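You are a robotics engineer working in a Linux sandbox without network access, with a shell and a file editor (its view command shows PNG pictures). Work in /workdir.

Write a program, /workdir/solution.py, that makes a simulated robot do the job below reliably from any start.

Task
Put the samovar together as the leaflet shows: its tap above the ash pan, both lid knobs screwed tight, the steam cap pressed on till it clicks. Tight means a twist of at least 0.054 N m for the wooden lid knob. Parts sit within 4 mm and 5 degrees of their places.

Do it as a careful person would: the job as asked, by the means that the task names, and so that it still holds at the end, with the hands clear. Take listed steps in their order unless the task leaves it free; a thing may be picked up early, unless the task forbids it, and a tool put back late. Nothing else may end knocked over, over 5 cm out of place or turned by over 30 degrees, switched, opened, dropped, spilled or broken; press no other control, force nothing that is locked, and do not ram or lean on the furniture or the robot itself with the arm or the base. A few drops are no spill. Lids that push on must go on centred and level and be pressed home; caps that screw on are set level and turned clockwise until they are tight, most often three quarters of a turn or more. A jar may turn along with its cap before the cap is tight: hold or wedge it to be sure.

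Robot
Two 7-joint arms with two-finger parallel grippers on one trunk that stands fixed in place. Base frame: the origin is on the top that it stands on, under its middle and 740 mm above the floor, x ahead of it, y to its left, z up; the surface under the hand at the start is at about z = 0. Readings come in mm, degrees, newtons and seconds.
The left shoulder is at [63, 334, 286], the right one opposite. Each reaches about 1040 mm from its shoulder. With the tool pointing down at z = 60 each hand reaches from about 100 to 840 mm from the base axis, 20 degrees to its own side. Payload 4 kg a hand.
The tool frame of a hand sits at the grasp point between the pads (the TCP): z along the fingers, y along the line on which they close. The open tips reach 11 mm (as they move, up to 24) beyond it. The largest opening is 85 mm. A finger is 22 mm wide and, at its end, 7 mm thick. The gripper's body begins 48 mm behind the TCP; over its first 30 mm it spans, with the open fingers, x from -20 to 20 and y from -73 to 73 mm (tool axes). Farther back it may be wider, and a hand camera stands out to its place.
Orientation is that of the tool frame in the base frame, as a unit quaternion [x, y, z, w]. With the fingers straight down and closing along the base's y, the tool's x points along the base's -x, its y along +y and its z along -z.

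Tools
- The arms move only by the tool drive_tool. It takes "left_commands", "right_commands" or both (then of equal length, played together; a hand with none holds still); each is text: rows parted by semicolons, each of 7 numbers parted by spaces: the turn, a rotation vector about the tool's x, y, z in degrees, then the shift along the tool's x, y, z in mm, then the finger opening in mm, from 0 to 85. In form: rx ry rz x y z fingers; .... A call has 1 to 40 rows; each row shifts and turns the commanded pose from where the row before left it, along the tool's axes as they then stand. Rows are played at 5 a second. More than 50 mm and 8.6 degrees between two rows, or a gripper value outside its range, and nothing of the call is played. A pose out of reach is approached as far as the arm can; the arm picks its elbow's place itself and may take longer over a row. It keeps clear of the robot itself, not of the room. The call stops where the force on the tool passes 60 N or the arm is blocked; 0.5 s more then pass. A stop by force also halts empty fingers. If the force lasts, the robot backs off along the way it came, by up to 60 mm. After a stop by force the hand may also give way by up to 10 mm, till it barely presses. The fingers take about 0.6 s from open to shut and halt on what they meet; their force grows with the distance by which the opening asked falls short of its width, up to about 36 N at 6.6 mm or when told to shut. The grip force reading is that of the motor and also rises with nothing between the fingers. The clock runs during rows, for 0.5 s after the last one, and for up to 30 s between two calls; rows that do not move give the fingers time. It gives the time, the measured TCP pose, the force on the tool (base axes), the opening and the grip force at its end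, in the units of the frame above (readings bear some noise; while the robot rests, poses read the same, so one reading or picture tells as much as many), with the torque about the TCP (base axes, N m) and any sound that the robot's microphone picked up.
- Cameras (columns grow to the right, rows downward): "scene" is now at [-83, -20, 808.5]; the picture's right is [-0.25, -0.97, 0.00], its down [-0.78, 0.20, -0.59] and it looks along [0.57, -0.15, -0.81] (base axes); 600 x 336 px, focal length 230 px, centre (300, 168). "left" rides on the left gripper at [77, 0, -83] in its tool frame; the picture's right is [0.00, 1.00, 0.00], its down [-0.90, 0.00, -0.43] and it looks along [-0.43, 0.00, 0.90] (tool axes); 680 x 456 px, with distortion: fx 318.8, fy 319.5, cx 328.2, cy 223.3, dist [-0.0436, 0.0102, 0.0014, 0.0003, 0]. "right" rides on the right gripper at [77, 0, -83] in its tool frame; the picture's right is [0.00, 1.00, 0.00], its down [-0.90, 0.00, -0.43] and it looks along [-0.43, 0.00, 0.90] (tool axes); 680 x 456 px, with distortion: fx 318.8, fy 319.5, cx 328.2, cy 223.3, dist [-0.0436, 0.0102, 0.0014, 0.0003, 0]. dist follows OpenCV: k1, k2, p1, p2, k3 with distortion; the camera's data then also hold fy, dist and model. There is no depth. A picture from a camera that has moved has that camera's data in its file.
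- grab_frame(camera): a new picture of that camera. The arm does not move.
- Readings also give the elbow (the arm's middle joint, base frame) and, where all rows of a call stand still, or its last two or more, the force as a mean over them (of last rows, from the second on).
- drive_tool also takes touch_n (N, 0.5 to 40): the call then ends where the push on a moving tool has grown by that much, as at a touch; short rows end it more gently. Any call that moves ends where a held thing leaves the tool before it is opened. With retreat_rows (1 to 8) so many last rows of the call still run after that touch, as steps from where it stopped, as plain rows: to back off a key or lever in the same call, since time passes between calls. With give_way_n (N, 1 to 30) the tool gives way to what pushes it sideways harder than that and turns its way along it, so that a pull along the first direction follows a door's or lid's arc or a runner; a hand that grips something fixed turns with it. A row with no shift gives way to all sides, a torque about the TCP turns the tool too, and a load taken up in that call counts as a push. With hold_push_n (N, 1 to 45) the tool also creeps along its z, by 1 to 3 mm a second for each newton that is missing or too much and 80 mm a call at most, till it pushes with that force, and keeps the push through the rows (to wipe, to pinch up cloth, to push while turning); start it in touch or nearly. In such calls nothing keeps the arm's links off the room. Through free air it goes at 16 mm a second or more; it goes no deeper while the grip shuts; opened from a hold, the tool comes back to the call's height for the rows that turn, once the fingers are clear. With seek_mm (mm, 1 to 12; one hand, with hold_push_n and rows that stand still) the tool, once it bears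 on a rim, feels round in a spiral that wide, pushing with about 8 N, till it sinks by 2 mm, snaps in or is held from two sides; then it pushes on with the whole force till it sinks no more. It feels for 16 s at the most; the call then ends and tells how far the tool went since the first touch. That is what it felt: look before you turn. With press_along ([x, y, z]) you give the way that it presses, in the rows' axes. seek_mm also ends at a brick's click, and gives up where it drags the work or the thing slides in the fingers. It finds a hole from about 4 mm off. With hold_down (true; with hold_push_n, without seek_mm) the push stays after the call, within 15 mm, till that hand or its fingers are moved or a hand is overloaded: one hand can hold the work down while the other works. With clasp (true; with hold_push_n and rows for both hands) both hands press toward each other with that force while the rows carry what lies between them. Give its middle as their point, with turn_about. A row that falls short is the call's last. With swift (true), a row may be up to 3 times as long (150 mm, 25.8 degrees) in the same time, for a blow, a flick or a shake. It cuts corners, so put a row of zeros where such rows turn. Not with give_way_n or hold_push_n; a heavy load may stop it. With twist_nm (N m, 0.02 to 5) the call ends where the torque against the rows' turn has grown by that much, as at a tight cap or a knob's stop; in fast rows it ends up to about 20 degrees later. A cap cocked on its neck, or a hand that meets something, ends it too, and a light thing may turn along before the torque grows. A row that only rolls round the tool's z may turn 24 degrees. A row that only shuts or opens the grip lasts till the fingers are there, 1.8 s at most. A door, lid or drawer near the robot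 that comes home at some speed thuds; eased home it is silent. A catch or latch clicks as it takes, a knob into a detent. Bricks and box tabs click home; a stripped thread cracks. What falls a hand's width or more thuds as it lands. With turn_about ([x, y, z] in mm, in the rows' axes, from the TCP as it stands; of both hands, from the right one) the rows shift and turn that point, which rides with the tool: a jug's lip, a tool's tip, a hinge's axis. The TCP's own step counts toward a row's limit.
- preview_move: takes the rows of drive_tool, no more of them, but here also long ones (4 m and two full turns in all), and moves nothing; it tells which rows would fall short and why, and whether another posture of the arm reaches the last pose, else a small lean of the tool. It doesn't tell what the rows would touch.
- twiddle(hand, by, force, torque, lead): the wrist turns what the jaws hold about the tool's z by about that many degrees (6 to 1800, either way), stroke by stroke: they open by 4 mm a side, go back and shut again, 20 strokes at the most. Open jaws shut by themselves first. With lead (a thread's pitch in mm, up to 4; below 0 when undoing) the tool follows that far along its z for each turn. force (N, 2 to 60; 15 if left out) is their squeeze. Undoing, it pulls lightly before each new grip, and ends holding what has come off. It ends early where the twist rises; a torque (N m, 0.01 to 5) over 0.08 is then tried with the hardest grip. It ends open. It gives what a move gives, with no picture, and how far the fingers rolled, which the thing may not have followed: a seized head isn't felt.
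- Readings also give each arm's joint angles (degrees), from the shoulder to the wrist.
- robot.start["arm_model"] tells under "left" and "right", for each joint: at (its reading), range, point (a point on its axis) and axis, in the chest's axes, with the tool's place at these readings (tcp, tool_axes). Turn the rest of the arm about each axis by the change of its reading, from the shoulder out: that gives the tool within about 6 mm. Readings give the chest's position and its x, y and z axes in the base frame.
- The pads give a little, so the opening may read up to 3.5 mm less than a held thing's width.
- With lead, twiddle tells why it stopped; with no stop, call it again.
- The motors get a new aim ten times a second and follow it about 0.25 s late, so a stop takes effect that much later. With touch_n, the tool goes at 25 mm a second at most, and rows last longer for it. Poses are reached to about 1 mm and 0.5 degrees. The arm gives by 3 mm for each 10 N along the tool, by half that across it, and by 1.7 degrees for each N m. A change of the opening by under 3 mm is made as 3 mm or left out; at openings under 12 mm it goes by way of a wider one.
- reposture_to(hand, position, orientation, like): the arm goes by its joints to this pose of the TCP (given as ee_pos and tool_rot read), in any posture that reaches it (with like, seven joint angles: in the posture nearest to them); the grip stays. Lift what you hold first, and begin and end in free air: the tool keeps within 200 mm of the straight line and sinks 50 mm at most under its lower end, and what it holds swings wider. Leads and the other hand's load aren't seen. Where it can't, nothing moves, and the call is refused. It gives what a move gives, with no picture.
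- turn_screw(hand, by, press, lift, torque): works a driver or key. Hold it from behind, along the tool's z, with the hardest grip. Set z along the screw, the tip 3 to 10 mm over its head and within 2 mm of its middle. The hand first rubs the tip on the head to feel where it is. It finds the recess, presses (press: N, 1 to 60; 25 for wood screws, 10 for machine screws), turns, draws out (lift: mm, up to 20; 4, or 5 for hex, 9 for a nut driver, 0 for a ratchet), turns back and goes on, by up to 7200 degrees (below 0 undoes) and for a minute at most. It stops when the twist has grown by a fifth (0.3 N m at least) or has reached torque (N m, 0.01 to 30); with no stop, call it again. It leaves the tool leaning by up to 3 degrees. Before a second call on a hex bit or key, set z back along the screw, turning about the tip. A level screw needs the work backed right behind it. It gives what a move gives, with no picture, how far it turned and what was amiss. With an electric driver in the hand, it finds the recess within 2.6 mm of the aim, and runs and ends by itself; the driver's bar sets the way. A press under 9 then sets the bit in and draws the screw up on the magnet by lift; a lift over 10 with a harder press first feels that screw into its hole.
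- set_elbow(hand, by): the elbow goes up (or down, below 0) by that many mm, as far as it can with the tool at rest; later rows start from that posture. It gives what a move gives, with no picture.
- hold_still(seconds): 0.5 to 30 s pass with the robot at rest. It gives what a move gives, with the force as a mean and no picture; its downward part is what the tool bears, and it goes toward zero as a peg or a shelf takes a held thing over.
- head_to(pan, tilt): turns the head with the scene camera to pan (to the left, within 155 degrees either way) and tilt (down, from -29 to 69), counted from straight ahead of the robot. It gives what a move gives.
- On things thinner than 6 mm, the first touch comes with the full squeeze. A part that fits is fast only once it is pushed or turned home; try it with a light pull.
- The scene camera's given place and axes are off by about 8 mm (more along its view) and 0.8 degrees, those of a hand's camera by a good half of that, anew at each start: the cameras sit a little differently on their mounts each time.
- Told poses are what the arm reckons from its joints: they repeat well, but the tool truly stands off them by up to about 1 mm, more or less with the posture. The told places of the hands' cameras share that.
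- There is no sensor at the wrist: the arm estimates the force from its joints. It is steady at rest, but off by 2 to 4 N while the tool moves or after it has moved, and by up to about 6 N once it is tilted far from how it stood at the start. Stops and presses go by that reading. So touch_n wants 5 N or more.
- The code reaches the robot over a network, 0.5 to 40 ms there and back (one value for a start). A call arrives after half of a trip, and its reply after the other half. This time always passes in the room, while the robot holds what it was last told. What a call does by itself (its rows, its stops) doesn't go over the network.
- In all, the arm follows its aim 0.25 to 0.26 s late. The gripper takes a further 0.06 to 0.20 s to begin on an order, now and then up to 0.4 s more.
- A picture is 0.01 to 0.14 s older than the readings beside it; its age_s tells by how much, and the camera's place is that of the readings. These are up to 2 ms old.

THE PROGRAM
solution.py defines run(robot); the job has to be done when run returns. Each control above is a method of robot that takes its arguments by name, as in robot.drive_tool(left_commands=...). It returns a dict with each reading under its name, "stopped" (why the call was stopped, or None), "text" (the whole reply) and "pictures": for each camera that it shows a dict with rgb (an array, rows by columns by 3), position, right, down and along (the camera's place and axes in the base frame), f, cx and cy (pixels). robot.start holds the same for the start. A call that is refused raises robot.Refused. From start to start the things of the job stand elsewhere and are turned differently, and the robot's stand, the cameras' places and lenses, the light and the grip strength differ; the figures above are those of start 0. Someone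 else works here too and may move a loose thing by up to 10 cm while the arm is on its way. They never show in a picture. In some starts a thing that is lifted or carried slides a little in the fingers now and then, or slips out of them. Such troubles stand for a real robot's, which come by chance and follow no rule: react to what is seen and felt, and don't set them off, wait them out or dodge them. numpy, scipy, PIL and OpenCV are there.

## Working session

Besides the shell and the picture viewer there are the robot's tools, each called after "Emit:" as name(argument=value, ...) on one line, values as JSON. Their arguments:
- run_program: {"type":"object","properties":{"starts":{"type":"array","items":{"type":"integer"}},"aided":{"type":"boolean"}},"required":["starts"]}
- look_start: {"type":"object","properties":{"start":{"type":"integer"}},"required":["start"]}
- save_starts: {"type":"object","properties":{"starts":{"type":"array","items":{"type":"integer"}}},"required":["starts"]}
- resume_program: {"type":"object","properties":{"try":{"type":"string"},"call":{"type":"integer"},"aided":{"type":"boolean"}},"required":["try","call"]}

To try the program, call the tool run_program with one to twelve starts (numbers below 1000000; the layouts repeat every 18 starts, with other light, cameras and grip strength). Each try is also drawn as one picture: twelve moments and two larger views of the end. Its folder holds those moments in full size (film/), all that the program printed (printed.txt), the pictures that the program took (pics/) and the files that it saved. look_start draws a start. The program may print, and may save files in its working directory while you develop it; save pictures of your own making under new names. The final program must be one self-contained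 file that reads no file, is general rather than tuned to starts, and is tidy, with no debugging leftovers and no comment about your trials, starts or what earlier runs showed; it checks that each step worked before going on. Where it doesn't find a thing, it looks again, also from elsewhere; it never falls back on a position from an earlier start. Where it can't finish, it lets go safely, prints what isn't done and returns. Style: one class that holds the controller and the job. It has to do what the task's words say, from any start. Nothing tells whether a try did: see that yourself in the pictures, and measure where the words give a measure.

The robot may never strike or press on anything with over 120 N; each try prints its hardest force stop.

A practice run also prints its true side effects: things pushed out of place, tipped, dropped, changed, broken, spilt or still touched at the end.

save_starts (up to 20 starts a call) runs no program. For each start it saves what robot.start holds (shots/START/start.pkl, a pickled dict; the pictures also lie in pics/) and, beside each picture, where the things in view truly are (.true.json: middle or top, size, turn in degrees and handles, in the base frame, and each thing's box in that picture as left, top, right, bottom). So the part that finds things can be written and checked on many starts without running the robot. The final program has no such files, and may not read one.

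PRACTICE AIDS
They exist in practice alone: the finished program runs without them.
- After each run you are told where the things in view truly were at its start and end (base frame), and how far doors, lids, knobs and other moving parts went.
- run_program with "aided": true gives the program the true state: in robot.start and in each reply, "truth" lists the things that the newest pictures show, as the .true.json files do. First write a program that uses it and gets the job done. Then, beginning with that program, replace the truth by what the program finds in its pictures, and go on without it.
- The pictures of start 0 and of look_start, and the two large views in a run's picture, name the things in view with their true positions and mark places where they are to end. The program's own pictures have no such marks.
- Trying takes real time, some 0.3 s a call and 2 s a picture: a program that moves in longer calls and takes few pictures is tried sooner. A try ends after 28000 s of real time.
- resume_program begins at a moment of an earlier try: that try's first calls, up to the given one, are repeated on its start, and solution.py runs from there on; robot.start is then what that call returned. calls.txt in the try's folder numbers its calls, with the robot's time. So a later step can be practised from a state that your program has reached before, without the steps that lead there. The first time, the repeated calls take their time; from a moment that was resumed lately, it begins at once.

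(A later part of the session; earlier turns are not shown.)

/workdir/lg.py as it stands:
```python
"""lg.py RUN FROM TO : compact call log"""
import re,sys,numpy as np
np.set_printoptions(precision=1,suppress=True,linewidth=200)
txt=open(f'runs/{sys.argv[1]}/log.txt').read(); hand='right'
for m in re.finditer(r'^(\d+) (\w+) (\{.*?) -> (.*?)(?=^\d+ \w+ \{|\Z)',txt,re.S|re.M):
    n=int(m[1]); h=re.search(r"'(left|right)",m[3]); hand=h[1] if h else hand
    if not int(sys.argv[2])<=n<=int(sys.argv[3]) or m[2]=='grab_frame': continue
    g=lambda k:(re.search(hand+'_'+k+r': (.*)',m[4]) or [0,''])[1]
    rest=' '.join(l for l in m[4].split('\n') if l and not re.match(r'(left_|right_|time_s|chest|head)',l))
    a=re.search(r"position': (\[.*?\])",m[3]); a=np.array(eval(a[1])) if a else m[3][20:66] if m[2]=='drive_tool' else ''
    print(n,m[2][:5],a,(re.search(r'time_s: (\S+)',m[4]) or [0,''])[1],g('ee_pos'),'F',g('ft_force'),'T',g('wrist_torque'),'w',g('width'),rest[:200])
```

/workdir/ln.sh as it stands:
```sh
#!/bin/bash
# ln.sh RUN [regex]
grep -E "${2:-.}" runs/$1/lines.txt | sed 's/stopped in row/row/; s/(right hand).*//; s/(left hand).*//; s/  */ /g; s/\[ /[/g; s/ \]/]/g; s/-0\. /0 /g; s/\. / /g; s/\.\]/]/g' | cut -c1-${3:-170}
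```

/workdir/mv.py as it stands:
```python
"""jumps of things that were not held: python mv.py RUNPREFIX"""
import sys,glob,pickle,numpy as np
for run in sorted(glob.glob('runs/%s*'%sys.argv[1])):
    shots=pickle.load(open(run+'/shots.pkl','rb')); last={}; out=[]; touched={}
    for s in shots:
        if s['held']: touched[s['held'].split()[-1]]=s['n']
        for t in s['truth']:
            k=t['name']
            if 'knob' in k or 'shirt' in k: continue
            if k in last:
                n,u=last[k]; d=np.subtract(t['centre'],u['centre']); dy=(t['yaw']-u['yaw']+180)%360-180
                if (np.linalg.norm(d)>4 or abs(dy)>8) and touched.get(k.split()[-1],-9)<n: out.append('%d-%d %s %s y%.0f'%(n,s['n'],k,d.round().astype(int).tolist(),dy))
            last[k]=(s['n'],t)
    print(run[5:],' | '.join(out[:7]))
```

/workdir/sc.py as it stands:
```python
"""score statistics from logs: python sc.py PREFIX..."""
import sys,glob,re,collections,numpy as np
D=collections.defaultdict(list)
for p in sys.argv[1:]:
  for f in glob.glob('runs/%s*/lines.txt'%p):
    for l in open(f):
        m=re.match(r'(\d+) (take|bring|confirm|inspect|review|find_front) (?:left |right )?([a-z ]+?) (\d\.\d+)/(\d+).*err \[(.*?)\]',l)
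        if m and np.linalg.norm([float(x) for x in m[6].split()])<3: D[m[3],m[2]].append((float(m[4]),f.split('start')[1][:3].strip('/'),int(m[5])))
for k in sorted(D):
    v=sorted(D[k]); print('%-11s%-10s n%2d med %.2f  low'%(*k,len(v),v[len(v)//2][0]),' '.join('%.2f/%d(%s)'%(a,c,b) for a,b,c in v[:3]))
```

View /workdir/pics/a.png

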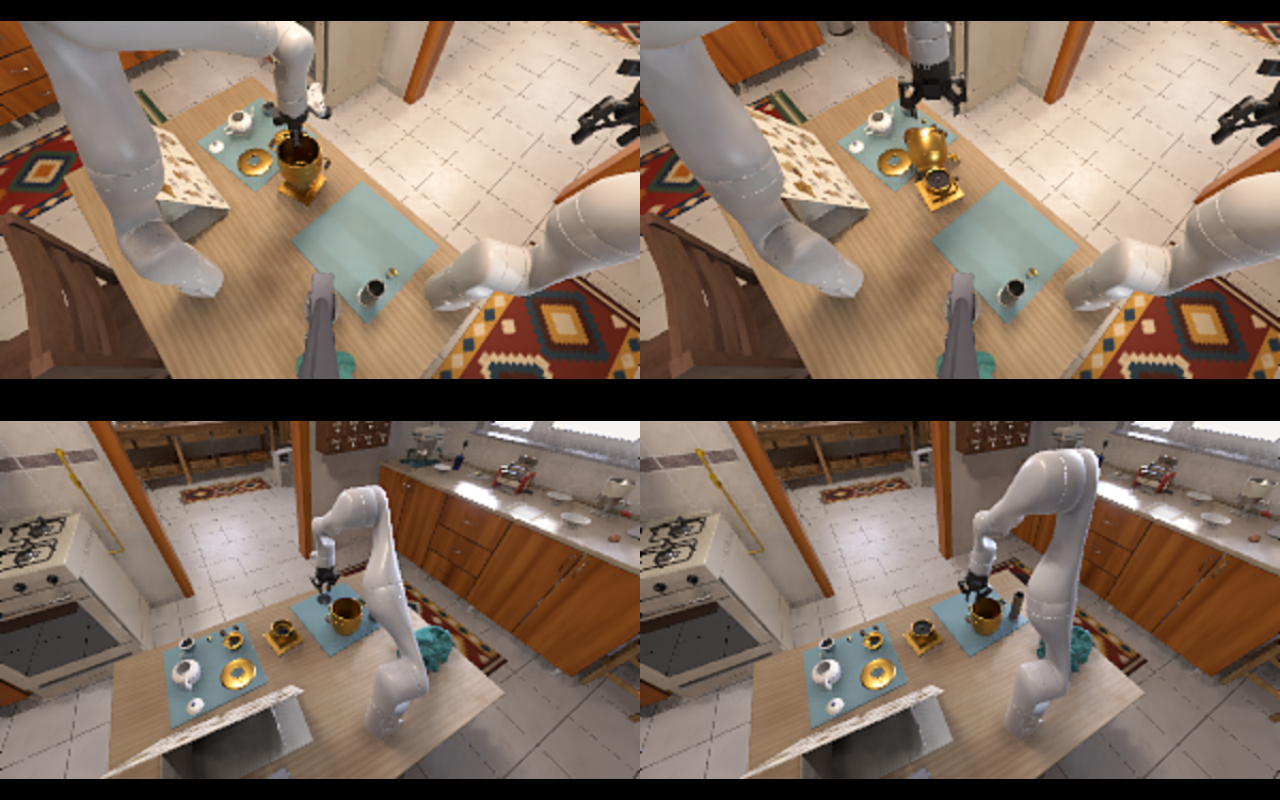

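```bash
cd /workdir && cat x8.py xa.py; for r in 019 020 021 022 023; do echo == $r; head -c 1500 runs/${r}_start142/printed.txt; done; python mv.py 024; python mv.py 018
```

```text
def tr(d, tag, names):
    d.look('right'); s = d.state
    line = [(t['name'][-4:], *[int(v) for v in t['centre']], int(t['yaw']), t['tilt']) for t in d.robot.truth if t['name'] in names]
    if line != getattr(d, 'line', 0): print(tag, s['time_s'], np.array(s['right_ee_pos']), 'w', s['right_width'], 'F', s['right_ft_force'], line)
    d.line = line
def experiment(d):
    h = 'right'; B = ('samovar foot', 'samovar boiler')
    for k in range(8):
        d.jaws(h, 45); tr(d, 'open%d' % k, B)
        d.state = d.robot.hold_still(seconds=1); tr(d, 'hold%d' % k, B)
        d.jaws(h, 0); tr(d, 'shut%d' % k, B)
        d.glide(h, raised(d.aim[h], 5), 2.5); tr(d, 'up%d' % k, B)
        d.glide(h, raised(d.aim[h], -9), 1.5, touch_n=5); tr(d, 'down%d' % k, B)
def experiment(d):
    h='right'
    def tr(w):
        d.robot.grab_frame(camera=h)
        d.say(w, d.state['time_s'], d.state[h+'_ee_pos'], d.state[h+'_ft_force'], d.state[h+'_width'], [(t['centre'], t['foot_top_z'], t['tilt']) for t in d.robot.truth if t['name']=='samovar boiler'])
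    d.opening[h]=0; tr('start')
    d.jaws(h, 11); tr('open')
    for i in range(8):
        d.glide(h, raised(d.aim[h], 4), 10); tr('up')
== 019
start [ 537.1 -122.2  190.6] w 4.1 F [-2.0, 1.0, -3.9] T [0.16, -0.29, 0.0] [('foot', 513, -176, 42, 109, 0), ('iler', 538, -166, 135, 111, 0)]
open [ 537.3 -121.8  191. ] w 24.7 F [-0.8, 1.9, 0.7] T [-0.15, -0.07, -0.03] [('foot', 513, -176, 42, 109, 0), ('iler', 539, -166, 135, 111, 0)]
back [ 536.2 -122.9  197.7] w 24.7 F [-0.7, 2.5, -0.2] T [-0.3, -0.15, -0.07] [('foot', 513, -176, 42, 109, 0), ('iler', 539, -166, 135, 111, 0)]
back [ 536.  -123.9  205.9] w 24.7 F [-0.2, 1.8, -0.2] T [-0.18, -0.04, -0.04] [('foot', 513, -176, 42, 109, 0), ('iler', 539, -166, 135, 111, 0)]
back [ 536.1 -125.   212.7] w 24.7 F [0.4, 1.1, -0.1] T [-0.01, 0.03, -0.08] [('foot', 513, -176, 42, 109, 0), ('iler', 539, -166, 135, 111, 0)]
back [ 535.1 -125.8  220.2] w 24.7 F [-0.7, 2.2, 1.2] T [-0.21, -0.11, -0.03] [('foot', 513, -176, 42, 109, 0), ('iler', 539, -166, 135, 111, 0)]
up [ 534.8 -125.9  231.2] w 24.7 F [-0.6, 2.5, 0.4] T [-0.15, -0.04, -0.04] [('foot', 513, -176, 42, 109, 0), ('iler', 539, -166, 135, 111, 0)]
up [ 535.1 -125.9  240.9] w 24.7 F [-1.1, 2.8, 0.6] T [-0.25, -0.07, 0.01] [('foot', 513, -176, 42, 109, 0), ('iler', 539, -166, 135, 111, 0)]
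up [ 535.2 -125.7  251.3] w 24.7 F [-0.6, 1.4, 0.4] T [0.0, -0.09, 0.04] [('foot', 513, -176, 42, 109, 0), ('iler', 539, -166, 135, 111, 0)]
== 020
[537.2, -122.6, 190.9] 25.2 188.5
back [ 535.3 -125.8  222.2] w 25.2 F [-0.5, 0.3, 3.2] T [-0.24, 0.01, -0.06] [('foot', 510, -194, 42, 114, 0), ('iler', 537, -183, 135, 108, 2)]
up [ 535.2 -125.9  251.3] w 24.7 F [-0.6, 1.3, 0.0] T [-0.03, -0.04, -0.09] [('foot', 510, -194, 42, 114, 0), ('iler', 536, -185, 135, 108, 0)]
== 021
open [ 537.1 -122.   190.8] w 44.9 F [-0.6, 1.8, 1.1] [('foot', 513, -197, 42, 113, 0), ('iler', 539, -189, 135, 106, 0)]
back [ 535.2 -125.6  220.3] w 44.9 F [-1.9, 2.2, -0.2] [('foot', 513, -197, 42, 113, 0), ('iler', 539, -189, 135, 107, 0)]
up [ 534.8 -126.3  252.3] w 44.9 F [-0.9, 1.8, 0.5] [('foot', 513, -197, 42, 113, 0), ('iler', 539, -189, 135, 107, 0)]
up [ 535.1 -125.9  331.7] w 44.9 F [-1.8, 2.3, 0.6] [('foot', 513, -197, 42, 113, 0), ('iler', 539, -189, 135, 107, 0)]
away [ 534.3 -326.5  332.3] w 44.9 F [-1.3, 1.6, 1.2] [('foot', 513, -197, 42, 113, 0), ('iler', 539, -189, 135, 107, 0)]
== 022
open 188.7 [ 537.2 -121.8  191.1] w 44.9 F [-1.3, 1.9, 0.2] [('foot', 513, -176, 42, 109, 0), ('iler', 538, -166, 135, 111, 0)]
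hold 190.0 [ 537.2 -121.8  191.1] w 44.9 F [-1.3, 1.9, 0.1] [('foot', 513, -176, 42, 109, 0), ('iler', 538, -166, 135, 111, 0)]
hold 191.0 [ 537.2 -121.8  191.1] w 44.9 F [-1.4, 1.8, 0.2] [('foot', 513, -176, 42, 109, 0), ('iler', 538, -166, 135, 111, 0)]
hold 192.0 [ 537.2 -121.8  191.1] w 44.9 F [-1.3, 1.9, 0.2] [('foot', 513, -176, 42, 109, 0), ('iler', 538, -166, 135, 111, 0)]
hold 193.1 [ 537.2 -121.8  191.1] w 44.9 F [-1.3, 1.8, 0.2] [('foot', 513, -176, 42, 109, 0), ('iler', 538, -166, 135, 111, 0)]
hold 196.6 [ 537.2 -121.8  191.1] w 44.9 F [-1.3, 1.8, 0.2] [('foot', 513, -176, 42, 109, 0), ('iler', 538, -166, 135, 111, 0)]
== 023
open0 188.5 [ 537.3 -121.8  191.3] w 44.9 F [-1.4, 1.9, 0.2] [('foot', 513, -176, 42, 109, 0), ('iler', 538, -166, 135, 111, 0)]
shut0 191.4 [ 537.3 -121.8  192.2] w 4.1 F [0.7, 2.1, 1.8] [('foot', 508, -183, 42, 107, 0), ('iler', 538, -169, 145, 109, 2)]
up0 192.7 [ 537. -123.  194.] w 4.1 F [-1.5, 0.1, -3.9] [('foot', 508, -183, 42, 107, 0), ('iler', 538, -169, 146, 109, 0)]
down0 194.3 [ 537.4 -121.1  193. ] w 4.1 F [-0.6, 2.6, -0.8] [('foot', 508, -183, 42, 107, 0), ('iler', 538, -168, 145, 109, 1)]
open1 195.4 [ 536.8 -121.7  193.1] w 44.9 F [-0.5, 2.4, -0.8] [('foot', 508, -183, 42, 107, 0), ('iler', 541, -163, 136, 110, 9)]
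shut1 198.1 [ 536.6 -123.4  195.2] w 4.3 F [-3.3, -1.5, 5.8] [('foot', 508, -183, 42, 107, 0), ('iler', 537, -172, 135, 106, 4)]
up1 199.2 [ 536.1 -125.4  195.9] w 3.6 F [-2.4, -3.7, -1.5] [('foot', 508, -183, 42, 107, 0), ('iler', 537, -173, 135, 106, 3)]
down1 200.4 [ 536.  -126.1  196. ] w 3.6 F [-1.7, 0.5, 1.3] [('foot', 508, -183, 42, 107, 0), ('iler', 537, -173, 135, 106, 2)]
open2 201.5 [ 536.5 -125.2  196. ] w 44.9 F [0.2, 1.2, 0.5] [('foot', 508, -183, 42, 107, 0), ('iler', 534, -175, 135, 106, 0)]
shut2 204.2 [ 535.9 -126.2  195.1] w 3.6 F [-2.1, -0.6, 1.4] [('foot', 508, -183, 42, 107, 0), ('iler', 536, -172, 135, 108, 2)]
up2 205.3 [ 535.3 -126.8  197. ] w 3.6 F [-1.5, -2.1, -4.9] [('foot', 508, -183, 42, 107, 0), ('iler', 536, -173, 136, 108, 1)]
down2 207.4 [ 536.  -125.6  195. ] w 3.6 F [-1.2, 0.0, 0.5] [('foot', 508, -183, 42, 107, 0024_start150 307-346 tap plug [-2, -8, 0] y-4
024_start151 319-321 boiler lid [-1, 2, 5] y-1 | 319-321 steam cap [-1, 2, 6] y-1 | 321-324 boiler lid [0, -3, -7] y2 | 321-324 steam cap [1, -3, -7] y2 | 324-363 tap plug [-2, -4, 0] y-1 | 377-385 boiler lid [0, 0, 0] y10 | 377-385 steam cap [-1, -7, 0] y10
024_start152 116-120 samovar foot [8, 5, 0] y-7 | 116-120 fire grate [8, 5, 0] y-12 | 116-120 ash pan [8, 2, 0] y-7
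024_start153 
024_start154 189-192 flue pipe [0, 0, 0] y10 | 249-288 steam cap [3, 4, 0] y-4 | 354-393 tap plug [-2, -6, 0] y-3 | 436-444 boiler lid [0, 1, 0] y11 | 436-444 steam cap [-1, -8, 0] y11 | 557-561 tea strainer [-23, 46, 0] y-2 | 589-597 tea strainer [0, -188, 3] y-17
024_start155 80-87 fire grate [4, 1, 0] y-14 | 323-364 tap plug [2, -4, 0] y-3 | 323-364 steam cap [3, 6, 0] y-5 | 386-425 flue pipe [-2, -1, 0] y13 | 386-425 tap plug [-3, -7, 0] y-3
024_start156 186-189 tap plug [0, 0, 0] y-20 | 196-200 steam cap [0, 0, 0] y-11 | 365-404 tap plug [-3, -4, 0] y-3 | 421-428 tap plug [1, 1, 0] y22
024_start157 275-278 teapot crown [9, 74, 0] y5 | 295-334 steam cap [1, 6, 0] y-6 | 354-393 boiler lid [-3, 0, 0] y-9 | 354-393 steam cap [-3, 6, 0] y-8 | 408-416 boiler lid [0, 0, 0] y15 | 408-416 steam cap [1, -11, 0] y14
024_start158 264-305 steam cap [3, 7, 0] y-8
024_start159 55-62 ash pan [-31, -4, -1] y1 | 222-225 samovar foot [-6, 1, 0] y1 | 237-240 samovar foot [-8, 0, 0] y0 | 379-382 samovar foot [-5, 0, 0] y0 | 382-384 samovar foot [17, -1, 0] y-1 | 384-387 samovar foot [-20, 2, 1] y1 | 387-389 samovar foot [13, -1, -1] y-1
024_start160 306-347 tap plug [1, -8, 0] y-3 | 361-369 tap plug [-2, 5, 0] y4
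024_start167 137-141 samovar foot [10, -1, 0] y8 | 137-141 fire grate [9, -1, 0] y9 | 137-141 ash pan [11, 0, 0] y8 | 167-171 fire grate [-2, 1, 0] y15 | 171-178 samovar foot [-20, 7, 0] y-32 | 171-178 fire grate [-21, 6, 0] y-48 | 171-178 samovar boiler [75, 40, -71] y-5
018_start132 243-282 steam cap [2, 4, 0] y-6 | 443-482 tap plug [-2, -4, 0] y-1 | 443-482 steam cap [-1, 4, 0] y-5 | 498-502 flue pipe [10, 1, 3] y0 | 498-502 boiler lid [54, 6, 56] y0 | 498-502 steam cap [54, 6, 57] y1 | 502-504 flue pipe [-10, -1, -3] y0
018_start133 110-114 samovar foot [7, 17, 0] y-23 | 110-114 fire grate [6, 18, 0] y-4 | 110-114 ash pan [6, 8, 0] y-23 | 137-143 samovar boiler [-151, -127, -74] y-79 | 137-147 samovar leaflet [-28, 16, 0] y-8
018_start134 186-189 flue pipe [-1, 1, 0] y10 | 186-189 tap plug [0, 1, 0] y-30 | 302-341 boiler lid [-3, -3, 0] y-7 | 302-341 tap plug [-1, -7, 0] y-4 | 302-341 steam cap [-3, 3, 0] y-7
018_start135 242-281 steam cap [2, 4, 0] y-4
018_start136 190-194 steam cap [1, 1, 0] y-10 | 294-333 tap plug [-2, -4, 0] y-1
018_start137 201-205 steam cap [0, 0, 0] y-9 | 258-297 steam cap [2, 5, 0] y-4 | 332-371 tap plug [-3, -5, 0] y-3
018_start138 120-124 samovar foot [-8, -13, 0] y7 | 120-124 fire grate [-9, -13, 0] y12 | 120-124 ash pan [-6, -12, 0] y7
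018_start139 266-305 tap plug [1, -4, 0] y-2 | 324-363 tap plug [-1, -6, 0] y-4 | 324-363 steam cap [-3, 4, 0] y-8
018_start140 237-278 steam cap [1, 4, 0] y-3 | 298-337 tap plug [-3, -4, 0] y-2
018_start141 135-137 samovar boiler [-5, -4, 7] y3 | 137-140 samovar foot [6, -1, 0] y2 | 137-140 fire grate [6, -1, 0] y2 | 137-140 samovar boiler [10, 2, -7] y-2 | 137-140 ash pan [6, 0, 0] y2
018_start142 110-114 samovar foot [-2, -21, 0] y6 | 110-114 fire grate [-1, -21, 0] y6 | 110-114 ash pan [-2, -18, 0] y7 | 314-355 steam cap [-1, 5, 0] y-4 | 380-419 steam cap [-3, 3, 0] y-5
018_start149 102-105 samovar foot [45, -86, 0] y11 | 109-113 samovar foot [2, 16, 0] y1 | 113-115 samovar foot [10, 65, 0] y8
```

```bash
cd /workdir && ./ln.sh 024_start159 . 190 | head -70; head -c 600 shots/0/*scene*.true.json 2>/dev/null | head -20
```

```text
44 search 16 t70 missing [] []
44 search 16 t70 missing [] []
44 mounts {'right': [-2.9, 2.5, -3.2, -0.3, 0.3, -0.2], 'left': [5.1, -2.3, -2.6, 0.0, 0.4, -0.3]} leaflet 1232
48 find_front foot 0.63/563 [-0.3 0.2 0] y-0.1 t0.0 err [0 -0.4 0] -0.1 t0
48 front [505 -216.4 0] 90.9 err [0 -0.4 0] -0.1 t0
48 PLAN ash pan t106 right gc 2.5 turn 0 spin 0 cost 14.1
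51 take ash pan 0.84/139 [-0.1 0.7 0] y-0.1 t0.0 err [-0.2 0.3 0] -0.4 t0
55 grip w16.0 F 43.6 0.70 [0.2 0.3 0.1] err [-0.3 -0.2 0.1] 0.1 t0
57 EVENT reposture_to [] stopped 
58 SETBACK ash pan it slipped out of the fingers
68 search 4 t134 missing [] [('ash pan', [578.0, -355.0, 8.0])]
76 examine ash pan was 0 now 0 0.67/465 tilt 1 floor 7.7 cerr [-0.6 0.2 1.8] t177/1
76 PLAN ash pan t155 right gc 2.5 turn 0 spin 0 cost 20.5
80 take ash pan 0.74/186 [0.5 0.2 0.1] y0.3 t1.5 cerr [-0.1 0.4 1.9] t177/1
84 grip w16.0 F 43.5 0.70 [0.1 -0.4 0.3] cerr [0.1 0.5 1.9] t177/1
90 load ash pan 0.67/0.70/182 w16.0 [0 -0.1 0.5] [-0.7 -3.3 0.1] ADOPT cerr [-0.2 0.2 2.2] t173/4 lag [-0.1 -0.6 0.3]
92 load ash pan 0.66/0.70/185 w16.0 [-0.3 -0.1 -0.4] [-0.5 -0.2 0.1] cerr [-0.3 0.5 1.8] t177/0 lag [-0.1 -0.4 0.5]
92 bring foot 0.62/472 [-0.1 0.2 0] y-0.1 t0.0 err [-0.1 -0.2 0.1] -0.2 t0
94 lag [-0.3 -0.3 0.2]
95 load ash pan 0.64/0.70/186 w16.0 [-0.1 0 -0.4] [-0.4 -0.1 0.1] cerr [-0.2 0.5 1.5] t177/0 lag [-0.3 -0.3 0.2]
98 load ash pan 0.66/0.70/104 w16.0 [-0.2 -0.1 -0.6] [0.2 -0.1 -0.4] cerr [0 0.4 0.7] t178/0 stop lag [0 -0.4 2]
100 load ash pan 0.64/0.70/186 w16.0 [0 0 -0.7] [0.4 0.1 -0.1] cerr [0.1 0.5 1.1] t178/0 lag [-0.5 -0.7 1.6]
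103 load ash pan 0.67/0.70/100 w16.0 [-0.2 0.1 -0.6] [0.5 0.8 -0.4] cerr [0 0.6 0.7] t179/0 stop lag [-0.2 -0.2 2.6]
105 load ash pan 0.64/0.70/183 w16.0 [-0.1 0 -1] [0.4 1.3 -0] cerr [0.2 0.9 -0.4] t180/0 lag [0 0 0]
108 load ash pan 0.66/0.70/148 w16.0 [-0.3 0 -0.8] [0.5 1 -0] cerr [-0.3 0.7 -0.1] t180/0 stop lag [0 0.7 -0.2]
110 load ash pan 0.66/0.70/182 w16.0 [0 0 -0.9] [0.6 1.2 -0.1] cerr [-0.1 1 -0.1] t180/0 lag [-0.3 0.5 0.8]
113 load ash pan 0.66/0.70/147 w16.0 [-0.3 0 -0.9] [0.5 0.8 -0.2] cerr [0.2 0.4 0.2] t180/0 stop lag [0 0.4 0]
115 load ash pan 0.65/0.70/182 w16.0 [-0.1 0 -1] [0.5 1 -0] cerr [0.2 0.4 -0] t180/0 lag [0.4 0.5 0.3]
118 load ash pan 0.68/0.70/147 w16.0 [-0.2 0 -0.6] [0.5 0.7 -0] cerr [0.2 0.4 0.6] t179/1 stop lag [-0.3 0.5 0.9]
120 load ash pan 0.64/0.70/183 w16.0 [-0.1 0 -0.9] [0.2 0.8 -0.1] cerr [0 1 0.7] t179/0 lag [0.3 0 0.7]
123 load ash pan 0.67/0.70/148 w16.0 [-0.3 0 -0.7] [0.6 0.8 -0] cerr [0.1 0.1 0.1] t179/1 stop lag [-0.3 0.6 0.2]
125 load ash pan 0.63/0.70/183 w16.0 [-0.1 0 -0.9] [0.4 1 -0.1] cerr [-0.1 0.3 -0.4] t179/0 lag [0.4 -0.4 1.6]
128 load ash pan 0.63/0.70/149 w16.0 [-0.4 0 -1] [0.4 0.7 0] cerr [0.1 0.5 -0.5] t180/0 stop lag [0 0.4 0.5]
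130 load ash pan 0.65/0.70/183 w16.0 [-0.1 0 -1] [0.5 1.1 -0] cerr [-0.4 0.3 0.3] t180/0 lag [0 -0.3 0.7]
133 load ash pan 0.68/0.70/145 w16.0 [-0.3 0 -0.7] [0.5 0.9 0] cerr [-0.1 0.5 -0.2] t179/1 stop lag [-0.4 0.6 1.1]
135 load ash pan 0.65/0.70/186 w16.0 [-0.1 -0.1 -1.1] [0.5 1 -0.1] cerr [-0.1 0.3 0.4] t179/0 lag [-0.7 0 1.5]
138 load ash pan 0.64/0.70/148 w16.0 [-0.5 -0.1 -1] [0.5 0.6 -0] cerr [-0.4 0.3 0.1] t179/0 stop lag [0 0.8 1.1]
140 load ash pan 0.66/0.70/186 w16.0 [-0.1 0 -1] [0.4 1 -0] cerr [-0.5 0.4 0.3] t179/0 lag [0.1 0.9 2]
143 load ash pan 0.67/0.70/144 w16.0 [-0.5 0 -0.7] [0.5 0.7 -0.1] cerr [-0.4 0.9 0.4] t179/0 stop lag [0 0.4 1.5]
145 load ash pan 0.66/0.70/186 w16.0 [-0.1 0 -1.1] [0.4 0.8 -0] cerr [-0.5 0.5 0.1] t179/0 lag [0.1 0 1.8]
148 load ash pan 0.68/0.70/118 w16.0 [-0.4 0 -0.7] [0.4 0.7 -0.5] cerr [-0.5 0 0.9] t179/0 stop lag [0 0.5 2.9]
150 load ash pan 0.64/0.70/180 w16.0 [0 0 -1.1] [0.3 -0.2 -0.4] cerr [0.1 1.1 0.6] t179/0 lag [0 0 0]
153 load ash pan 0.67/0.70/143 w16.0 [-0.4 0 -0.6] [0.4 -0.1 -0.1] cerr [-0.5 0.2 0.9] t178/0 stop lag [-0.2 0.8 -0.1]
155 load ash pan 0.68/0.70/180 w16.0 [-0.4 -0.1 -1] [0.3 -0.2 -0] cerr [-0.4 0.4 1.3] t178/0 lag [-0.2 0.6 -0.6]
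158 load ash pan 0.67/0.70/145 w16.0 [-0.6 -0.1 -0.8] [0.3 -0.4 -0.1] cerr [-0.8 0 1.2] t178/0 stop lag [0.1 0 -0.6]
159 SETBACK ash pan it does not go in
166 load ash pan 0.66/0.70/185 w16.0 [-0.1 0.1 -0.6] [-0.5 -0.3 0.4] cerr [-0.2 0.5 1.3] t176/1 lag [0.3 -0.1 0.3]
172 down ash pan tilt 1 cerr [0.1 0.5 1.9] t177/1
174 PLAN ash pan t282 right gc 2.5 turn 0 spin 0 cost 22.1
177 take ash pan 0.72/191 [0.1 -1.4 -0] y-0.3 t1.5 cerr [0.2 -0.9 1.8] t177/1
181 grip w16.0 F 44.1 0.67 [0 0.7 0.3] cerr [0.4 0 1.8] t177/1
187 load ash pan 0.65/0.67/184 w16.0 [-0.2 0 0.2] [0 -2.1 -0.5] cerr [0 1.9 3.6] t175/0 lag [0.2 -0.3 -0.3]
189 load ash pan 0.62/0.67/180 w16.0 [-0.1 -0.1 0.2] [-0.2 -2 -0.4] cerr [-1 1.9 4.1] t175/0 lag [-0.4 -0.8 0.2]
189 bring foot 0.44/416 [-6.3 0.1 -0] y-0.6 t0.0 err [2.6 1 -0] 0.2 t0
191 lag [-0.3 -0.4 -0.7]
192 load ash pan 0.65/0.67/186 w16.0 [-0.2 -0.1 0.2] [0.2 -0.7 -0.3] cerr [-0.4 1.7 2.4] t177/0 lag [-0.3 -0.4 -0.7]
195 load ash pan 0.59/0.67/94 w16.0 [-0.1 0 0.2] [0.3 0.4 -0.4] cerr [-0.8 1.7 1.2] t178/0 stop lag [-0.2 -0.1 0.7]
197 load ash pan 0.63/0.67/186 w16.0 [-0.2 0 0.1] [0.4 1 -0.1] cerr [-0.2 2 1.2] t179/0 lag [-0.7 -0.2 1.7]
200 load ash pan 0.60/0.67/91 w16.0 [-0.3 0 -0.3] [0.1 0.8 -0.1] cerr [-0.2 1.2 0.7] t179/0 stop lag [0.1 -0.6 1.9]
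202 load ash pan 0.62/0.67/185 w16.0 [-0.4 -0.1 -0] [0.4 1.2 0.2] cerr [-0.6 1.9 0.7] t179/0 lag [0.1 -0.1 1.8]
205 load ash pan 0.59/0.67/81 w16.0 [-0.1 0 -1.2] [0 1.8 -0.1] cerr [-0.9 1.3 0.6] t180/0 stop lag [0.1 -0.3 2.2]
207 load ash pan 0.61/0.67/184 w16.0 [-0.4 -0.2 -0.5] [0.3 1.9 0.1] cerr [-0.9 1.2 0.4] t180/0 lag [-0.6 0 2.4]
210 load ash pan 0.64/0.67/71 w16.0 [-0.1 0 -0.5] [0.3 2.4 -0.3] ADOPT cerr [-1.2 1.5 2.5] t180/2 stop lag [-0.2 -0.8 2.8]
212 load ash pan 0.62/0.67/184 w16.0 [-0.3 -0.2 0.2] [0.3 0.1 -0.2] cerr [-0.5 2 1.5] t179/3 lag [0 0 0]
215 load ash pan 0.12/0.67/17 w15.5 [0 0 -0] [0 0.1 -0] cerr [-2.4 1.4 0.7] t178/0 stop lag [0 -0.4 0.6]
217 load ash pan 0.50/0.67/176 w15.5 [0.1 0 9.7] [-0.2 11.8 0.3] ADOPT cerr [-1.8 2 -0.8] t178/12 lag [0.3 0.3 0.7]
220 load ash pan 0.31/0.67/115 w15.5 [-0.1 0 -1.6] [0 1.8 0.3] cerr [-1 0.7 -4.4] t172/0 stop lag [-0.2 1.1 1.8]
222 load ash pan 0.49/0.67/177 w15.5 [-0.2 -0.1 -3.7] [-0.4 0.9 0.3] ADOPT cerr [-2.2 1 0.1] t172/1 lag [-0.5 0 0.5]
225 load ash pan 0.47/0.67/100 w15.5 [0.2 -0.1 2.1] [0.2 15.4 -0.3] cerr [-1.6 1.7 -1.6] t173/0 stop lag [0 -0.9 0.4]
227 load ash pan 0.45/0.67/178 w15.5 [-0.4 0 -1.1] [0.1 -0.5 -0.2] cerr [-1.2 2.2 -2] t174/0 lag [-0.6 -0.3 -0.1]
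```

```bash
cd /workdir && python lg.py 024_start159 54 58 | cut -c1-330; ./ln.sh 024_start154 . 170 | sed -n '/PLAN strainer/,$p' | head -60
```

```text
54 drive 0.000 0.000 0.000 0.000 0.000 0.000 0.000'} 114.0 [651.4, -350.3, 38.0] F [-2.2, 0.9, 0.8] T [-0.09, -0.38, 0.18] w 16.0 right joints allow a turn about the tool's z of: [200.0, -200.0]
56 drive 0.000 -0.000 -0.000 -1.178 -0.000 -6.679 0.000 116.0 [651.4, -350.1, 78.8] F [-2.8, -1.0, 0.3] T [0.13, -0.5, -0.22] w 16.0 right joints allow a turn about the tool's z of: [200.0, -190.0]
57 repos [ 651.9 -351.7  199.6] 118.0 [652.0, -351.2, 199.7] F [0.2, 0.6, 1.6] T [0.02, -0.14, -0.13] w 0.0 stopped (right hand): the held thing left the tool; the commanded pose is now the measured one
58 drive 0.000 0.000 0.000 0.000 0.000 0.000 23.800'} 119.1 [652.0, -351.2, 199.7] F [0.1, 0.7, 1.6] T [0.05, -0.13, -0.1] w 24.0 right joints allow a turn about the tool's z of: [190.0, -190.0]
557 PLAN strainer t1054 right gc 2.5 turn 210 spin 90 cost 14.2
561 take strainer 0.03/135 [-7.5 -0.1 -0] y-0.0 t0.0 err [15.8 -45.4 -0] t0
561 SETBACK strainer it is not where it was
575 search 4 t1084 missing [] [('strainer', [612.0, 197.0, 8.0])]
582 examine strainer was 0 now 0 0.58/303 tilt 0 floor 8.0 err [-0.6 0.8 0] t0
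582 PLAN strainer t1100 left gc 5.0 turn 120 spin 30 cost 16.7
585 take strainer 0.75/110 [-0.2 -0.3 0.1] y0.0 t0.0 err [-0.8 0.6 0.1] t0
589 grip w53.5 F 41.9 0.66 [0.4 0.4 -0.1] err [-0.8 0 0.3] t0
591 EVENT reposture_to ['heard: thud'] stopped 
592 SETBACK strainer it slipped out of the fingers
603 search 4 t1140 missing [] [('strainer', [624.0, -7.0, 28.0])]
614 examine strainer was 78 now 78 0.55/316 tilt 78 floor 8.0 cerr [0.2 1.1 -0] t78/78
614 PLAN strainer t1167 left gc 3.75 turn 0 spin 300 cost 18.3
618 take strainer 0.58/153 [-0.2 -0.3 0.1] y-0.0 t78.0 cerr [0 0.8 0.1] t78/78
622 grip w52.8 F 41.5 0.58 [0.4 0.4 0.7] cerr [-0.5 1.5 0.1] t78/78
625 REFUSED reposture_to it found no way there; nothing moved
629 load strainer 0.55/0.58/126 w52.8 [0.1 0 0] [0.1 0.3 0.1] cerr [-0.5 1.5 0.6] t78/78 lag [0 0 0.2]
635 down strainer tilt 78 cerr [6.5 7.5 0.1] t78/78
635 PLAN strainer t1207 left gc 10.0 turn 0 spin 300 cost 19.5
638 take strainer 0.63/126 [-7.2 -6.6 0.1] y1.3 t78.0 cerr [-1.1 0.6 0.2] t78/78
638 SETBACK strainer it stands a little differently than was thought
640 PLAN strainer t1218 left gc 10.0 turn 0 spin 300 cost 18.9
643 take strainer 0.62/126 [-0.1 0.3 0.2] y0.4 t78.0 cerr [-1.2 0.8 0.4] t78/78
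647 grip w53.2 F 42.0 0.53 [0.3 0 0.4] cerr [-1.1 0.3 0.2] t78/78
654 load strainer 0.67/0.53/87 w52.5 [-0.3 0.2 -0.7] [-0.1 -0.5 -0.2] err [1.4 0.2 2.3] t2 lag [-0.1 0.2 0.3]
660 down strainer tilt 0 err [2.3 0.4 -0.1] t0
660 PLAN strainer t1255 right gc 0.0 turn 270 spin 150 cost 15.1
666 take strainer 0.54/152 [-2.2 -0.7 0.1] y-0.0 t0.0 err [0.1 -0.4 -0] t0
670 grip w52.5 F 41.7 0.51 [1.1 0.9 -0.3] err [-0.2 -0.8 0] t0
673 EVENT reposture_to ['heard: thud'] stopped 
674 SETBACK strainer it slipped out of the fingers
676 end t1287 wall {'drive_tool': 2797, 'reposture_to': 938, 'grab_frame': 263, 'twiddle': 2503} cpu 89 MB 343
```

```bash
cd /workdir && python lg.py 024_start154 622 628 | cut -c1-200; grep -A12 '^625 ' runs/024_start154/log.txt | grep 'left_joint angles'; ./ln.sh 024_start153 . 170 | sed -n '/PLAN steam/,$p' | head -24;  ./ln.sh 024_start156 . 170 | sed -n '/PLAN steam/,/PLAN left/p' | head -40
```

```text
623 drive 0.000 -0.000 -0.000 -1.885 -0.000 -7.035 0.000 1187.7 [600.7, 23.8, 92.5] F [-2.0, 0.8, -0.7] T [-0.17, -0.43, -0.01] w 52.8 left joints allow a turn about the tool's z of: [360.0, -60.0]
624 repos [600.9  25.9 152.9] 1192.1 [600.3, 25.6, 153.4] F [-1.1, -1.3, -0.2] T [0.14, -0.27, 0.07] w 52.8 
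625 repos [600.9  25.9 212.9] 1193.2 [601.1, 26.1, 213.1] F [-2.0, 0.3, -0.9] T [-0.07, -0.34, 0.14] w 52.8 
626 drive .000 0.000 0.000 -1.853 0.020 -7.044 0.000;0.0 1195.2 [601.1, 25.7, 256.7] F [0.6, 1.1, -1.4] T [-0.13, -0.01, -0.07] w 52.8 left joints allow a turn about the tool's z of: [360.0, -30.0]
627 repos [600.3  24.   93.5] 1197.5 [600.2, 24.1, 93.3] F [-0.7, 0.6, -1.6] T [-0.14, -0.21, 0.12] w 52.8 
628 drive .000 0.000 0.000 0.000 0.000 0.000 0.000'} 1198.2 [600.3, 24.0, 93.3] F [-0.7, 0.7, -1.7] T [-0.16, -0.22, 0.12] w 52.8 left joints allow a turn about the tool's z of: [360.0, -60.0]
left_joint angles: [27.1, 37.0, 1.6, 73.4, -8.4, 56.4, -151.1]
196 PLAN steam cap t316 right gc 0.0 turn 240 spin 90 cost 16.1
199 take steam cap 0.79/32 [-0.6 -0.3 0] y0.0 t0.0 err [0.1 -0.1 0] t0
203 grip w15.5 F 23.3 0.65 [0.8 0.5 0.3] err [0 0.3 0] t0
208 load steam cap 0.81/0.65/18 w15.5 [0 -0.1 -0.3] [0.1 0.1 -0] err [0.8 -0.8 -0.4] t0 lag [-0.1 -0.1 0.2]
210 load steam cap 0.86/0.65/18 w15.5 [0 0 -0.2] [0.1 -0.3 0] err [0.2 -0.8 0.6] t0 lag [0.1 -0.1 0.2]
210 bring lid 0.64/578 [0.2 -0.1 -0.4] y0.1 t0.0 err [0.3 -0.5 -0.1] 0.2 t0
212 lag [0.3 -0.1 0.3]
213 load steam cap 0.71/0.65/15 w15.5 [0.1 0 0.1] [0 0.5 -0] err [0.1 -1.1 -0.5] t0 lag [0.3 -0.1 0.3]
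216 load steam cap 0.00/0.65/0 w14.8 [0 0 0] [0 0 -0] err [0.4 -0.4 -0.9] t0 lag [0 0 0]
216 in steam cap pecks 1 [0.9 -0.3 -1.9] F [-2.4, -0.9, 13.1]
224 EVENT drive_tool ['heard: snap'] row 17 
227 confirm steam cap 0.42/21 [-0.1 0 0] y-0.0 t0.3 err [-0.6 -0.1 -0.2] t0
235 review boiler 0.54/642 [0 -0.1 1.1] y-0.1 t0.1 err [1.1 -0.8 1.4] -0.1 t0
235 review foot 0.72/243 [1.1 -0.1 -0] y0.0 t0.0 err [1 -0.3 -0] 0.1 t0
235 review boiler 0.51/623 [-1.4 0.4 0.2] y-0.2 t0.0 err [0.8 -0.5 0.5] -0.1 t0
235 review tap plug 0.53/108 [0.6 0.1 0.1] y0.6 t0.0 err [0.1 0.5 0.1] 1.6 t0
235 review lid 0.51/442 [0.6 -0.2 -0.1] y-0.3 t0.0 err [0.7 -0.5 0.2] -0.3 t0
235 REVIEW t370 boiler 0.8/1 tap plug 1.6/0 lid -0.3/0
243 FALSE ALARM
243 inspect steam cap 0.42/98 [-0.4 -0.1 -1.5] y-0.1 t1.5 err [-0.4 0.1 1.3] t0
243 SETBACK steam cap it is not on its seat
251 inspect steam cap 0.40/38 [0.1 0.2 -0] y-0.0 t0.7 err [-1.4 -1.1 -4.7] t0
261 search 4 t412 missing ['steam cap'] []
270 search 8 t425 missing ['steam cap'] []
193 PLAN steam cap t304 right gc 0.0 turn 240 spin 90 cost 15.1
196 take steam cap 0.83/33 [-0.5 -0.5 -0] y0.2 t0.0 err [-0.1 -0.3 -0] t0
200 grip w14.8 F 28.5 0.70 [0.4 0.2 0.3] err [0.3 0.4 -0] t0
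205 load steam cap 0.89/0.70/14 w14.8 [0.1 0.1 0.4] [-0.1 0.6 -0] err [-0.8 0.5 -0.4] t0 lag [0.3 0.2 0.2]
207 load steam cap 0.87/0.70/14 w14.8 [0.1 0.1 0.4] [-0.1 0.6 -0] err [-0.1 0.5 -0.2] t0 lag [0.6 -0.1 0]
207 bring lid 0.61/574 [0.1 0.1 -0.6] y-0.5 t0.0 err [0 0.1 -0.3] -0.2 t0
209 lag [-0.1 0 0.2]
210 load steam cap 0.00/0.70/0 w14.8 [0 0 0] [0 0 -0] err [-0.2 -0.2 -0.4] t0 lag [-0.1 0 0.2]
213 load steam cap 0.00/0.70/0 w14.8 [0 0 0] [0 0 -0] err [0 0.1 0.1] t0 stop lag [-0.4 -0.3 -0]
213 in steam cap pecks 1 [0.3 0.3 -0.9] F [-0.7, 0.2, 4.0]
219 EVENT drive_tool ['heard: snap'] row 12 
222 confirm steam cap 0.42/20 [0.2 0.2 0] y-0.0 t0.1 err [-0.1 0 -0.2] t0
230 review boiler 0.57/670 [0.2 0.4 1.5] y-0.1 t0.2 err [-0.1 0.1 1.8] 0.1 t0
230 review foot 0.70/252 [0.7 -0.3 -0.1] y0.1 t0.0 err [0.2 0.2 -0.1] -0.4 t0
230 review boiler 0.55/646 [-1 0.3 0.2] y-0.2 t0.0 err [-0.4 0.2 0.5] 0.2 t0
230 review tap plug 0.59/101 [0.3 -0.5 -0] y-21.8 t0.0 err [0.1 0.5 -0] -0.9 t0
230 review lid 0.53/455 [0.7 -0.2 -0.2] y0.1 t0.0 err [-0.3 0.3 0.1] -0.1 t0
230 REVIEW t352 boiler -0.4/-1 tap plug -20.4/-20 lid 0.3/0
238 FALSE ALARM
238 inspect steam cap 0.42/64 [-0.3 0.1 0.9] y-0.2 t1.4 err [0 0.1 0.7] t0
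238 SETBACK steam cap it is not on its seat
246 inspect steam cap 0.45/65 [0.1 0.5 -1] y0.0 t1.9 err [0.4 0.5 1.8] t0
258 confirm steam cap 0.48/21 [-0.9 0.3 0.1] y0.0 t0.1 err [-0.5 0.3 -0.1] t0
258 PLAN left knob t398 right gc 0.0 turn 150 spin 0 cost 11.1
```

```bash
cd /workdir && python sc.py 024; cat t23.py | head -40; ./ln.sh 024_start157 . 170 | sed -n '/PLAN ash/,/PLAN grate/p' | head -40
```

```text
ash pan    confirm    n12 med 0.63  low 0.38/99(157) 0.52/64(150) 0.53/63(157)
ash pan    inspect    n 2 med 0.70  low 0.62/295(157) 0.70/294(158)
ash pan    take       n17 med 0.80  low 0.55/88(157) 0.72/142(157) 0.72/191(159)
boiler     bring      n27 med 0.62  low 0.47/701(157) 0.48/691(153) 0.49/749(150)
boiler     confirm    n 9 med 0.60  low 0.55/655(157) 0.58/665(150) 0.59/658(151)
boiler     inspect    n 2 med 0.66  low 0.30/1205(152) 0.66/1864(167)
boiler     review     n120 med 0.54  low 0.43/584(157) 0.43/605(157) 0.45/593(157)
boiler     take       n54 med 0.52  low 0.41/161(154) 0.42/230(156) 0.42/232(156)
crown      bring      n 8 med 0.68  low 0.65/250(150) 0.66/258(154) 0.66/289(160)
crown      confirm    n 8 med 0.64  low 0.52/284(151) 0.60/291(160) 0.63/306(150)
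crown      take       n 8 med 0.66  low 0.60/336(151) 0.63/327(160) 0.64/339(150)
flue pipe  bring      n 8 med 0.66  low 0.57/146(151) 0.62/176(150) 0.63/162(154)
flue pipe  confirm    n 9 med 0.82  low 0.77/197(151) 0.77/199(157) 0.81/203(154)
flue pipe  take       n 9 med 0.66  low 0.59/204(157) 0.65/205(160) 0.66/218(150)
foot       bring      n37 med 0.66  low 0.44/416(159) 0.51/904(157) 0.54/908(152)
foot       find_front n13 med 0.60  low 0.55/559(157) 0.58/565(160) 0.59/571(150)
foot       review     n63 med 0.70  low 0.47/345(152) 0.61/264(158) 0.61/268(158)
grate      confirm    n11 med 0.71  low 0.62/261(150) 0.63/264(152) 0.65/250(157)
grate      take       n12 med 0.66  low 0.59/329(157) 0.62/340(154) 0.63/328(152)
knob       confirm    n16 med 0.80  low 0.68/32(150) 0.68/28(151) 0.69/29(155)
knob       inspect    n 1 med 0.84  low 0.84/92(158)
knob       take       n16 med 0.79  low 0.65/36(157) 0.65/37(157) 0.72/38(154)
lid        bring      n25 med 0.59  low 0.43/374(157) 0.50/340(158) 0.51/350(160)
lid        confirm    n 9 med 0.62  low 0.53/270(157) 0.59/296(153) 0.60/255(154)
lid        review     n57 med 0.52  low 0.40/352(157) 0.42/329(157) 0.45/437(157)
lid        take       n15 med 0.68  low 0.51/284(157) 0.59/306(160) 0.61/288(156)
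steam cap  confirm    n10 med 0.59  low 0.42/21(153) 0.42/20(156) 0.47/19(157)
steam cap  inspect    n 3 med 0.42  low 0.42/98(153) 0.42/64(156) 0.45/65(156)
steam cap  take       n 9 med 0.81  low 0.75/35(157) 0.78/34(150) 0.79/32(153)
strainer   bring      n 8 med 0.62  low 0.54/193(151) 0.58/197(155) 0.58/188(156)
strainer   confirm    n 7 med 0.67  low 0.54/101(151) 0.60/105(158) 0.64/124(150)
strainer   take       n12 med 0.62  low 0.50/154(150) 0.53/131(156) 0.54/152(154)
tap plug   confirm    n 9 med 0.46  low 0.00/0(155) 0.41/52(158) 0.45/52(154)
tap plug   inspect    n 1 med 0.67  low 0.67/103(155)
tap plug   review     n58 med 0.60  low 0.40/107(157) 0.46/90(157) 0.47/115(154)
tap plug   take       n12 med 0.62  low 0.35/65(157) 0.42/65(154) 0.47/66(156)
teapot     bring      n 7 med 0.67  low 0.63/525(151) 0.65/542(150) 0.66/562(160)
teapot     confirm    n 8 med 0.77  low 0.71/296(151) 0.74/323(157) 0.76/308(154)
teapot     take       n 8 med 0.77  low 0.72/320(157) 0.74/290(151) 0.76/303(154)
teapot lid confirm    n 7 med 0.67  low 0.56/85(151) 0.61/83(157) 0.63/80(156)
teapot lid take       n 9 med 0.82  low 0.71/111(157) 0.78/103(151) 0.79/115(150)
"""true/false scores by tone curve: python t23.py BOOST RUN..."""
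from off import *
import sys,collections,off
K=float(sys.argv[1])
class R: start=pickle.load(open('shots/0/start.pkl','rb'))
def tone(v):
    lab=v.lab.astype(np.float32)/FIXED_POINT; dark=np.exp(-lab[...,:1]/20)
    lab=np.concatenate([lab[...,:1]+K*(1-dark),lab[...,1:]*(1+K/20*dark)],-1); v.lab=(lab*FIXED_POINT).astype(np.int16)
D=collections.defaultdict(list)
for run in sys.argv[2:]:
    sh=pickle.load(open(f'runs/{run}/shots.pkl','rb')); N=[s['n'] for s in sh]; lastb=None
    def score(n,name,pose,leeway,reach,seated):
        v=load_run(run,[n])[n]; tone(v); s=v.s; d=SamovarAssembler(R)
        for k,p in d.parts.items(): p.pose=s['poses'][k]; p.lost=p.pose is None or k==s['held']
        if s['held']: v.screens.append((d.parts[s['held']].body,v.tool@s['inhand']))
        p=d.parts[name]; p.pose=pose; p.seated=seated; return d.measure(p,[v],leeway,reach)
    for l in open(f'runs/{run}/lines.txt'):
        m=re.match(r'(\d+) (take|bring|confirm) ([a-z ]+?) (\d\.\d+)/.*err \[(.*?)\]',l)
        if not m or np.linalg.norm([float(x) for x in m[5].split()])>3: continue
        n=int(m[1]); i=N.index(n); name=m[3]; P=sh[i]['poses'][name]; kind=kind_of(name)
        if m[2]=='bring': lastb=N[i-1]; continue
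        if m[2]=='take':
            D[kind,'take'].append((score(n,name,P,ON_ITS_LEVEL,12,False).score,run[9:]))
            later=[s['n'] for s in sh[i+4:i+14] if np.linalg.norm((s['tool']-P)[:2,3])<260 and np.linalg.norm((s['tool']-P)[:2,3])>60]
            if later and (f:=score(later[0],name,P,ON_ITS_LEVEL,12,False)).seen>15: D[kind,'take-'].append((f.score,run[9:]))
        else:
            D[kind,'conf'].append((score(n,name,P,SEATED,1.5,True).score,run[9:]))
            if (f:=score(lastb,name,P,SEATED,1.5,True)).seen>15: D[kind,'conf-'].append((f.score,run[9:]))
for kind in SHAPES:
    out=[]
    for c in ('take','take-','conf','conf-'):
        v=sorted(D[kind,c],reverse=c[-1]=='-')
        if v: out.append('%s n%d %.2f [%s]'%(c,len(v),v[len(v)//2][0],' '.join('%.2f'%a for a,b in v[:3])))
    print('%-11s'%kind,' | '.join(out))
49 PLAN ash pan t110 right gc 2.5 turn 0 spin 0 cost 14.0
52 take ash pan 0.72/142 [0.2 0 -0.2] y-0.3 t0.0 err [0.6 -0.2 -0.2] 0.1 t0
56 grip w16.1 F 32.0 0.61 [-0.1 0.1 0] err [0.6 -0.7 -0.2] 0.4 t0
61 load ash pan 0.60/0.61/50 w16.1 [0.1 0 0.1] [-0.1 0.1 0.2] err [0.6 -0.1 -0.2] 0.3 t0 lag [-0.1 0.1 -0.3]
63 load ash pan 0.52/0.61/52 w16.1 [0.1 0 0.1] [-0.1 -0.5 0.1] err [0.3 -0.4 0.4] 0.3 t0 lag [-0.3 -0.6 0.1]
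63 bring foot 0.57/329 [0.9 -0.3 -0.2] y0.2 t0.0 err [1.1 -0.1 -0.2] -0.4 t0
65 lag [0.2 -0.4 0.5]
66 load ash pan 0.57/0.61/51 w16.1 [0.1 0 -0.2] [0 0.2 0.2] err [-0.4 -0.5 0.5] 0.3 t1 lag [0.2 -0.4 0.5]
69 load ash pan 0.41/0.61/51 w16.1 [0 0 0.2] [-0.1 0.6 0.1] err [0 -0.3 2.2] 0.3 t2 stop lag [0.1 -0.4 -0.9]
71 load ash pan 0.61/0.61/52 w16.1 [0.1 0.1 -0] [0.1 1.3 -0.1] err [0.2 0 2.6] 0.3 t2 lag [-0.2 -0.3 -1.3]
74 load ash pan 0.38/0.61/50 w16.1 [0.2 0 0.3] [0 -0.2 0] err [0.2 0.3 2.7] 0.7 t2 stop lag [0.1 -0.3 -0.8]
74 in ash pan pecks 2 [3.1 0.8 2.7] F [-0.6, 1.9, -3.3]
78 confirm ash pan 0.38/99 [2 -0.9 -0] y1.4 t0.5 err [-1.9 -1.4 -0] 2.2 t0
85 review foot 0.63/913 [0 0.3 -0.1] y-0.3 t0.0 err [0.1 0.2 -0.1] 0.3 t0
85 REVIEW t165 
93 inspect ash pan 0.62/295 [-0.3 0.3 -0.8] y-0.4 t1.8 err [0.3 0 -0.8] 0.0 t0
93 SETBACK ash pan it does not sit right
93 PLAN ash pan t178 right gc 2.5 turn 0 spin 0 cost 16.0
98 take ash pan 0.55/88 [0.1 0 0] y-0.1 t1.8 err [0.4 -0.1 -0.8] -0.1 t0
102 grip w16.1 F 31.8 0.43 [0.5 0.3 0.4] err [0.5 -0.3 -0.8] -0.4 t0
108 load ash pan 0.61/0.43/50 w16.1 [0 -0.1 0.9] [0 -3.1 0.4] ADOPT err [-0.9 0.4 1.8] -1.0 t3 lag [-0.5 -0.1 0.1]
110 load ash pan 0.56/0.43/50 w16.1 [0 0 -0.4] [0 -1.1 -0.1] err [0.4 0 0.2] -0.7 t0 lag [-0.5 -0.1 0.4]
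110 bring foot 0.56/312 [0.9 -0.4 -0.1] y0.2 t0.0 err [1 -0.2 -0.1] 0.5 t0
112 lag [-0.1 -0.4 -0.3]
113 load ash pan 0.59/0.43/51 w16.1 [0 0 0.1] [0.4 -0.6 -0.2] err [-0.2 0.2 0.3] -0.7 t1 lag [-0.1 -0.4 -0.3]
116 load ash pan 0.39/0.43/44 w16.1 [0.1 0 0.3] [0 -0.3 0] err [0.1 -0.8 1.8] 0.5 t2 lag [-1 0.4 -1.2]
116 in ash pan pecks 1 [-0.9 -1.1 1.8] F [4.2, 2.2, -1.2]
120 confirm ash pan 0.53/63 [-1.7 -1 0.2] y-0.5 t0.5 err [-0.7 -0.6 0.2] -0.0 t0
120 PLAN grate t217 right gc 0.0 turn 180 spin 108 cost 9.5
```

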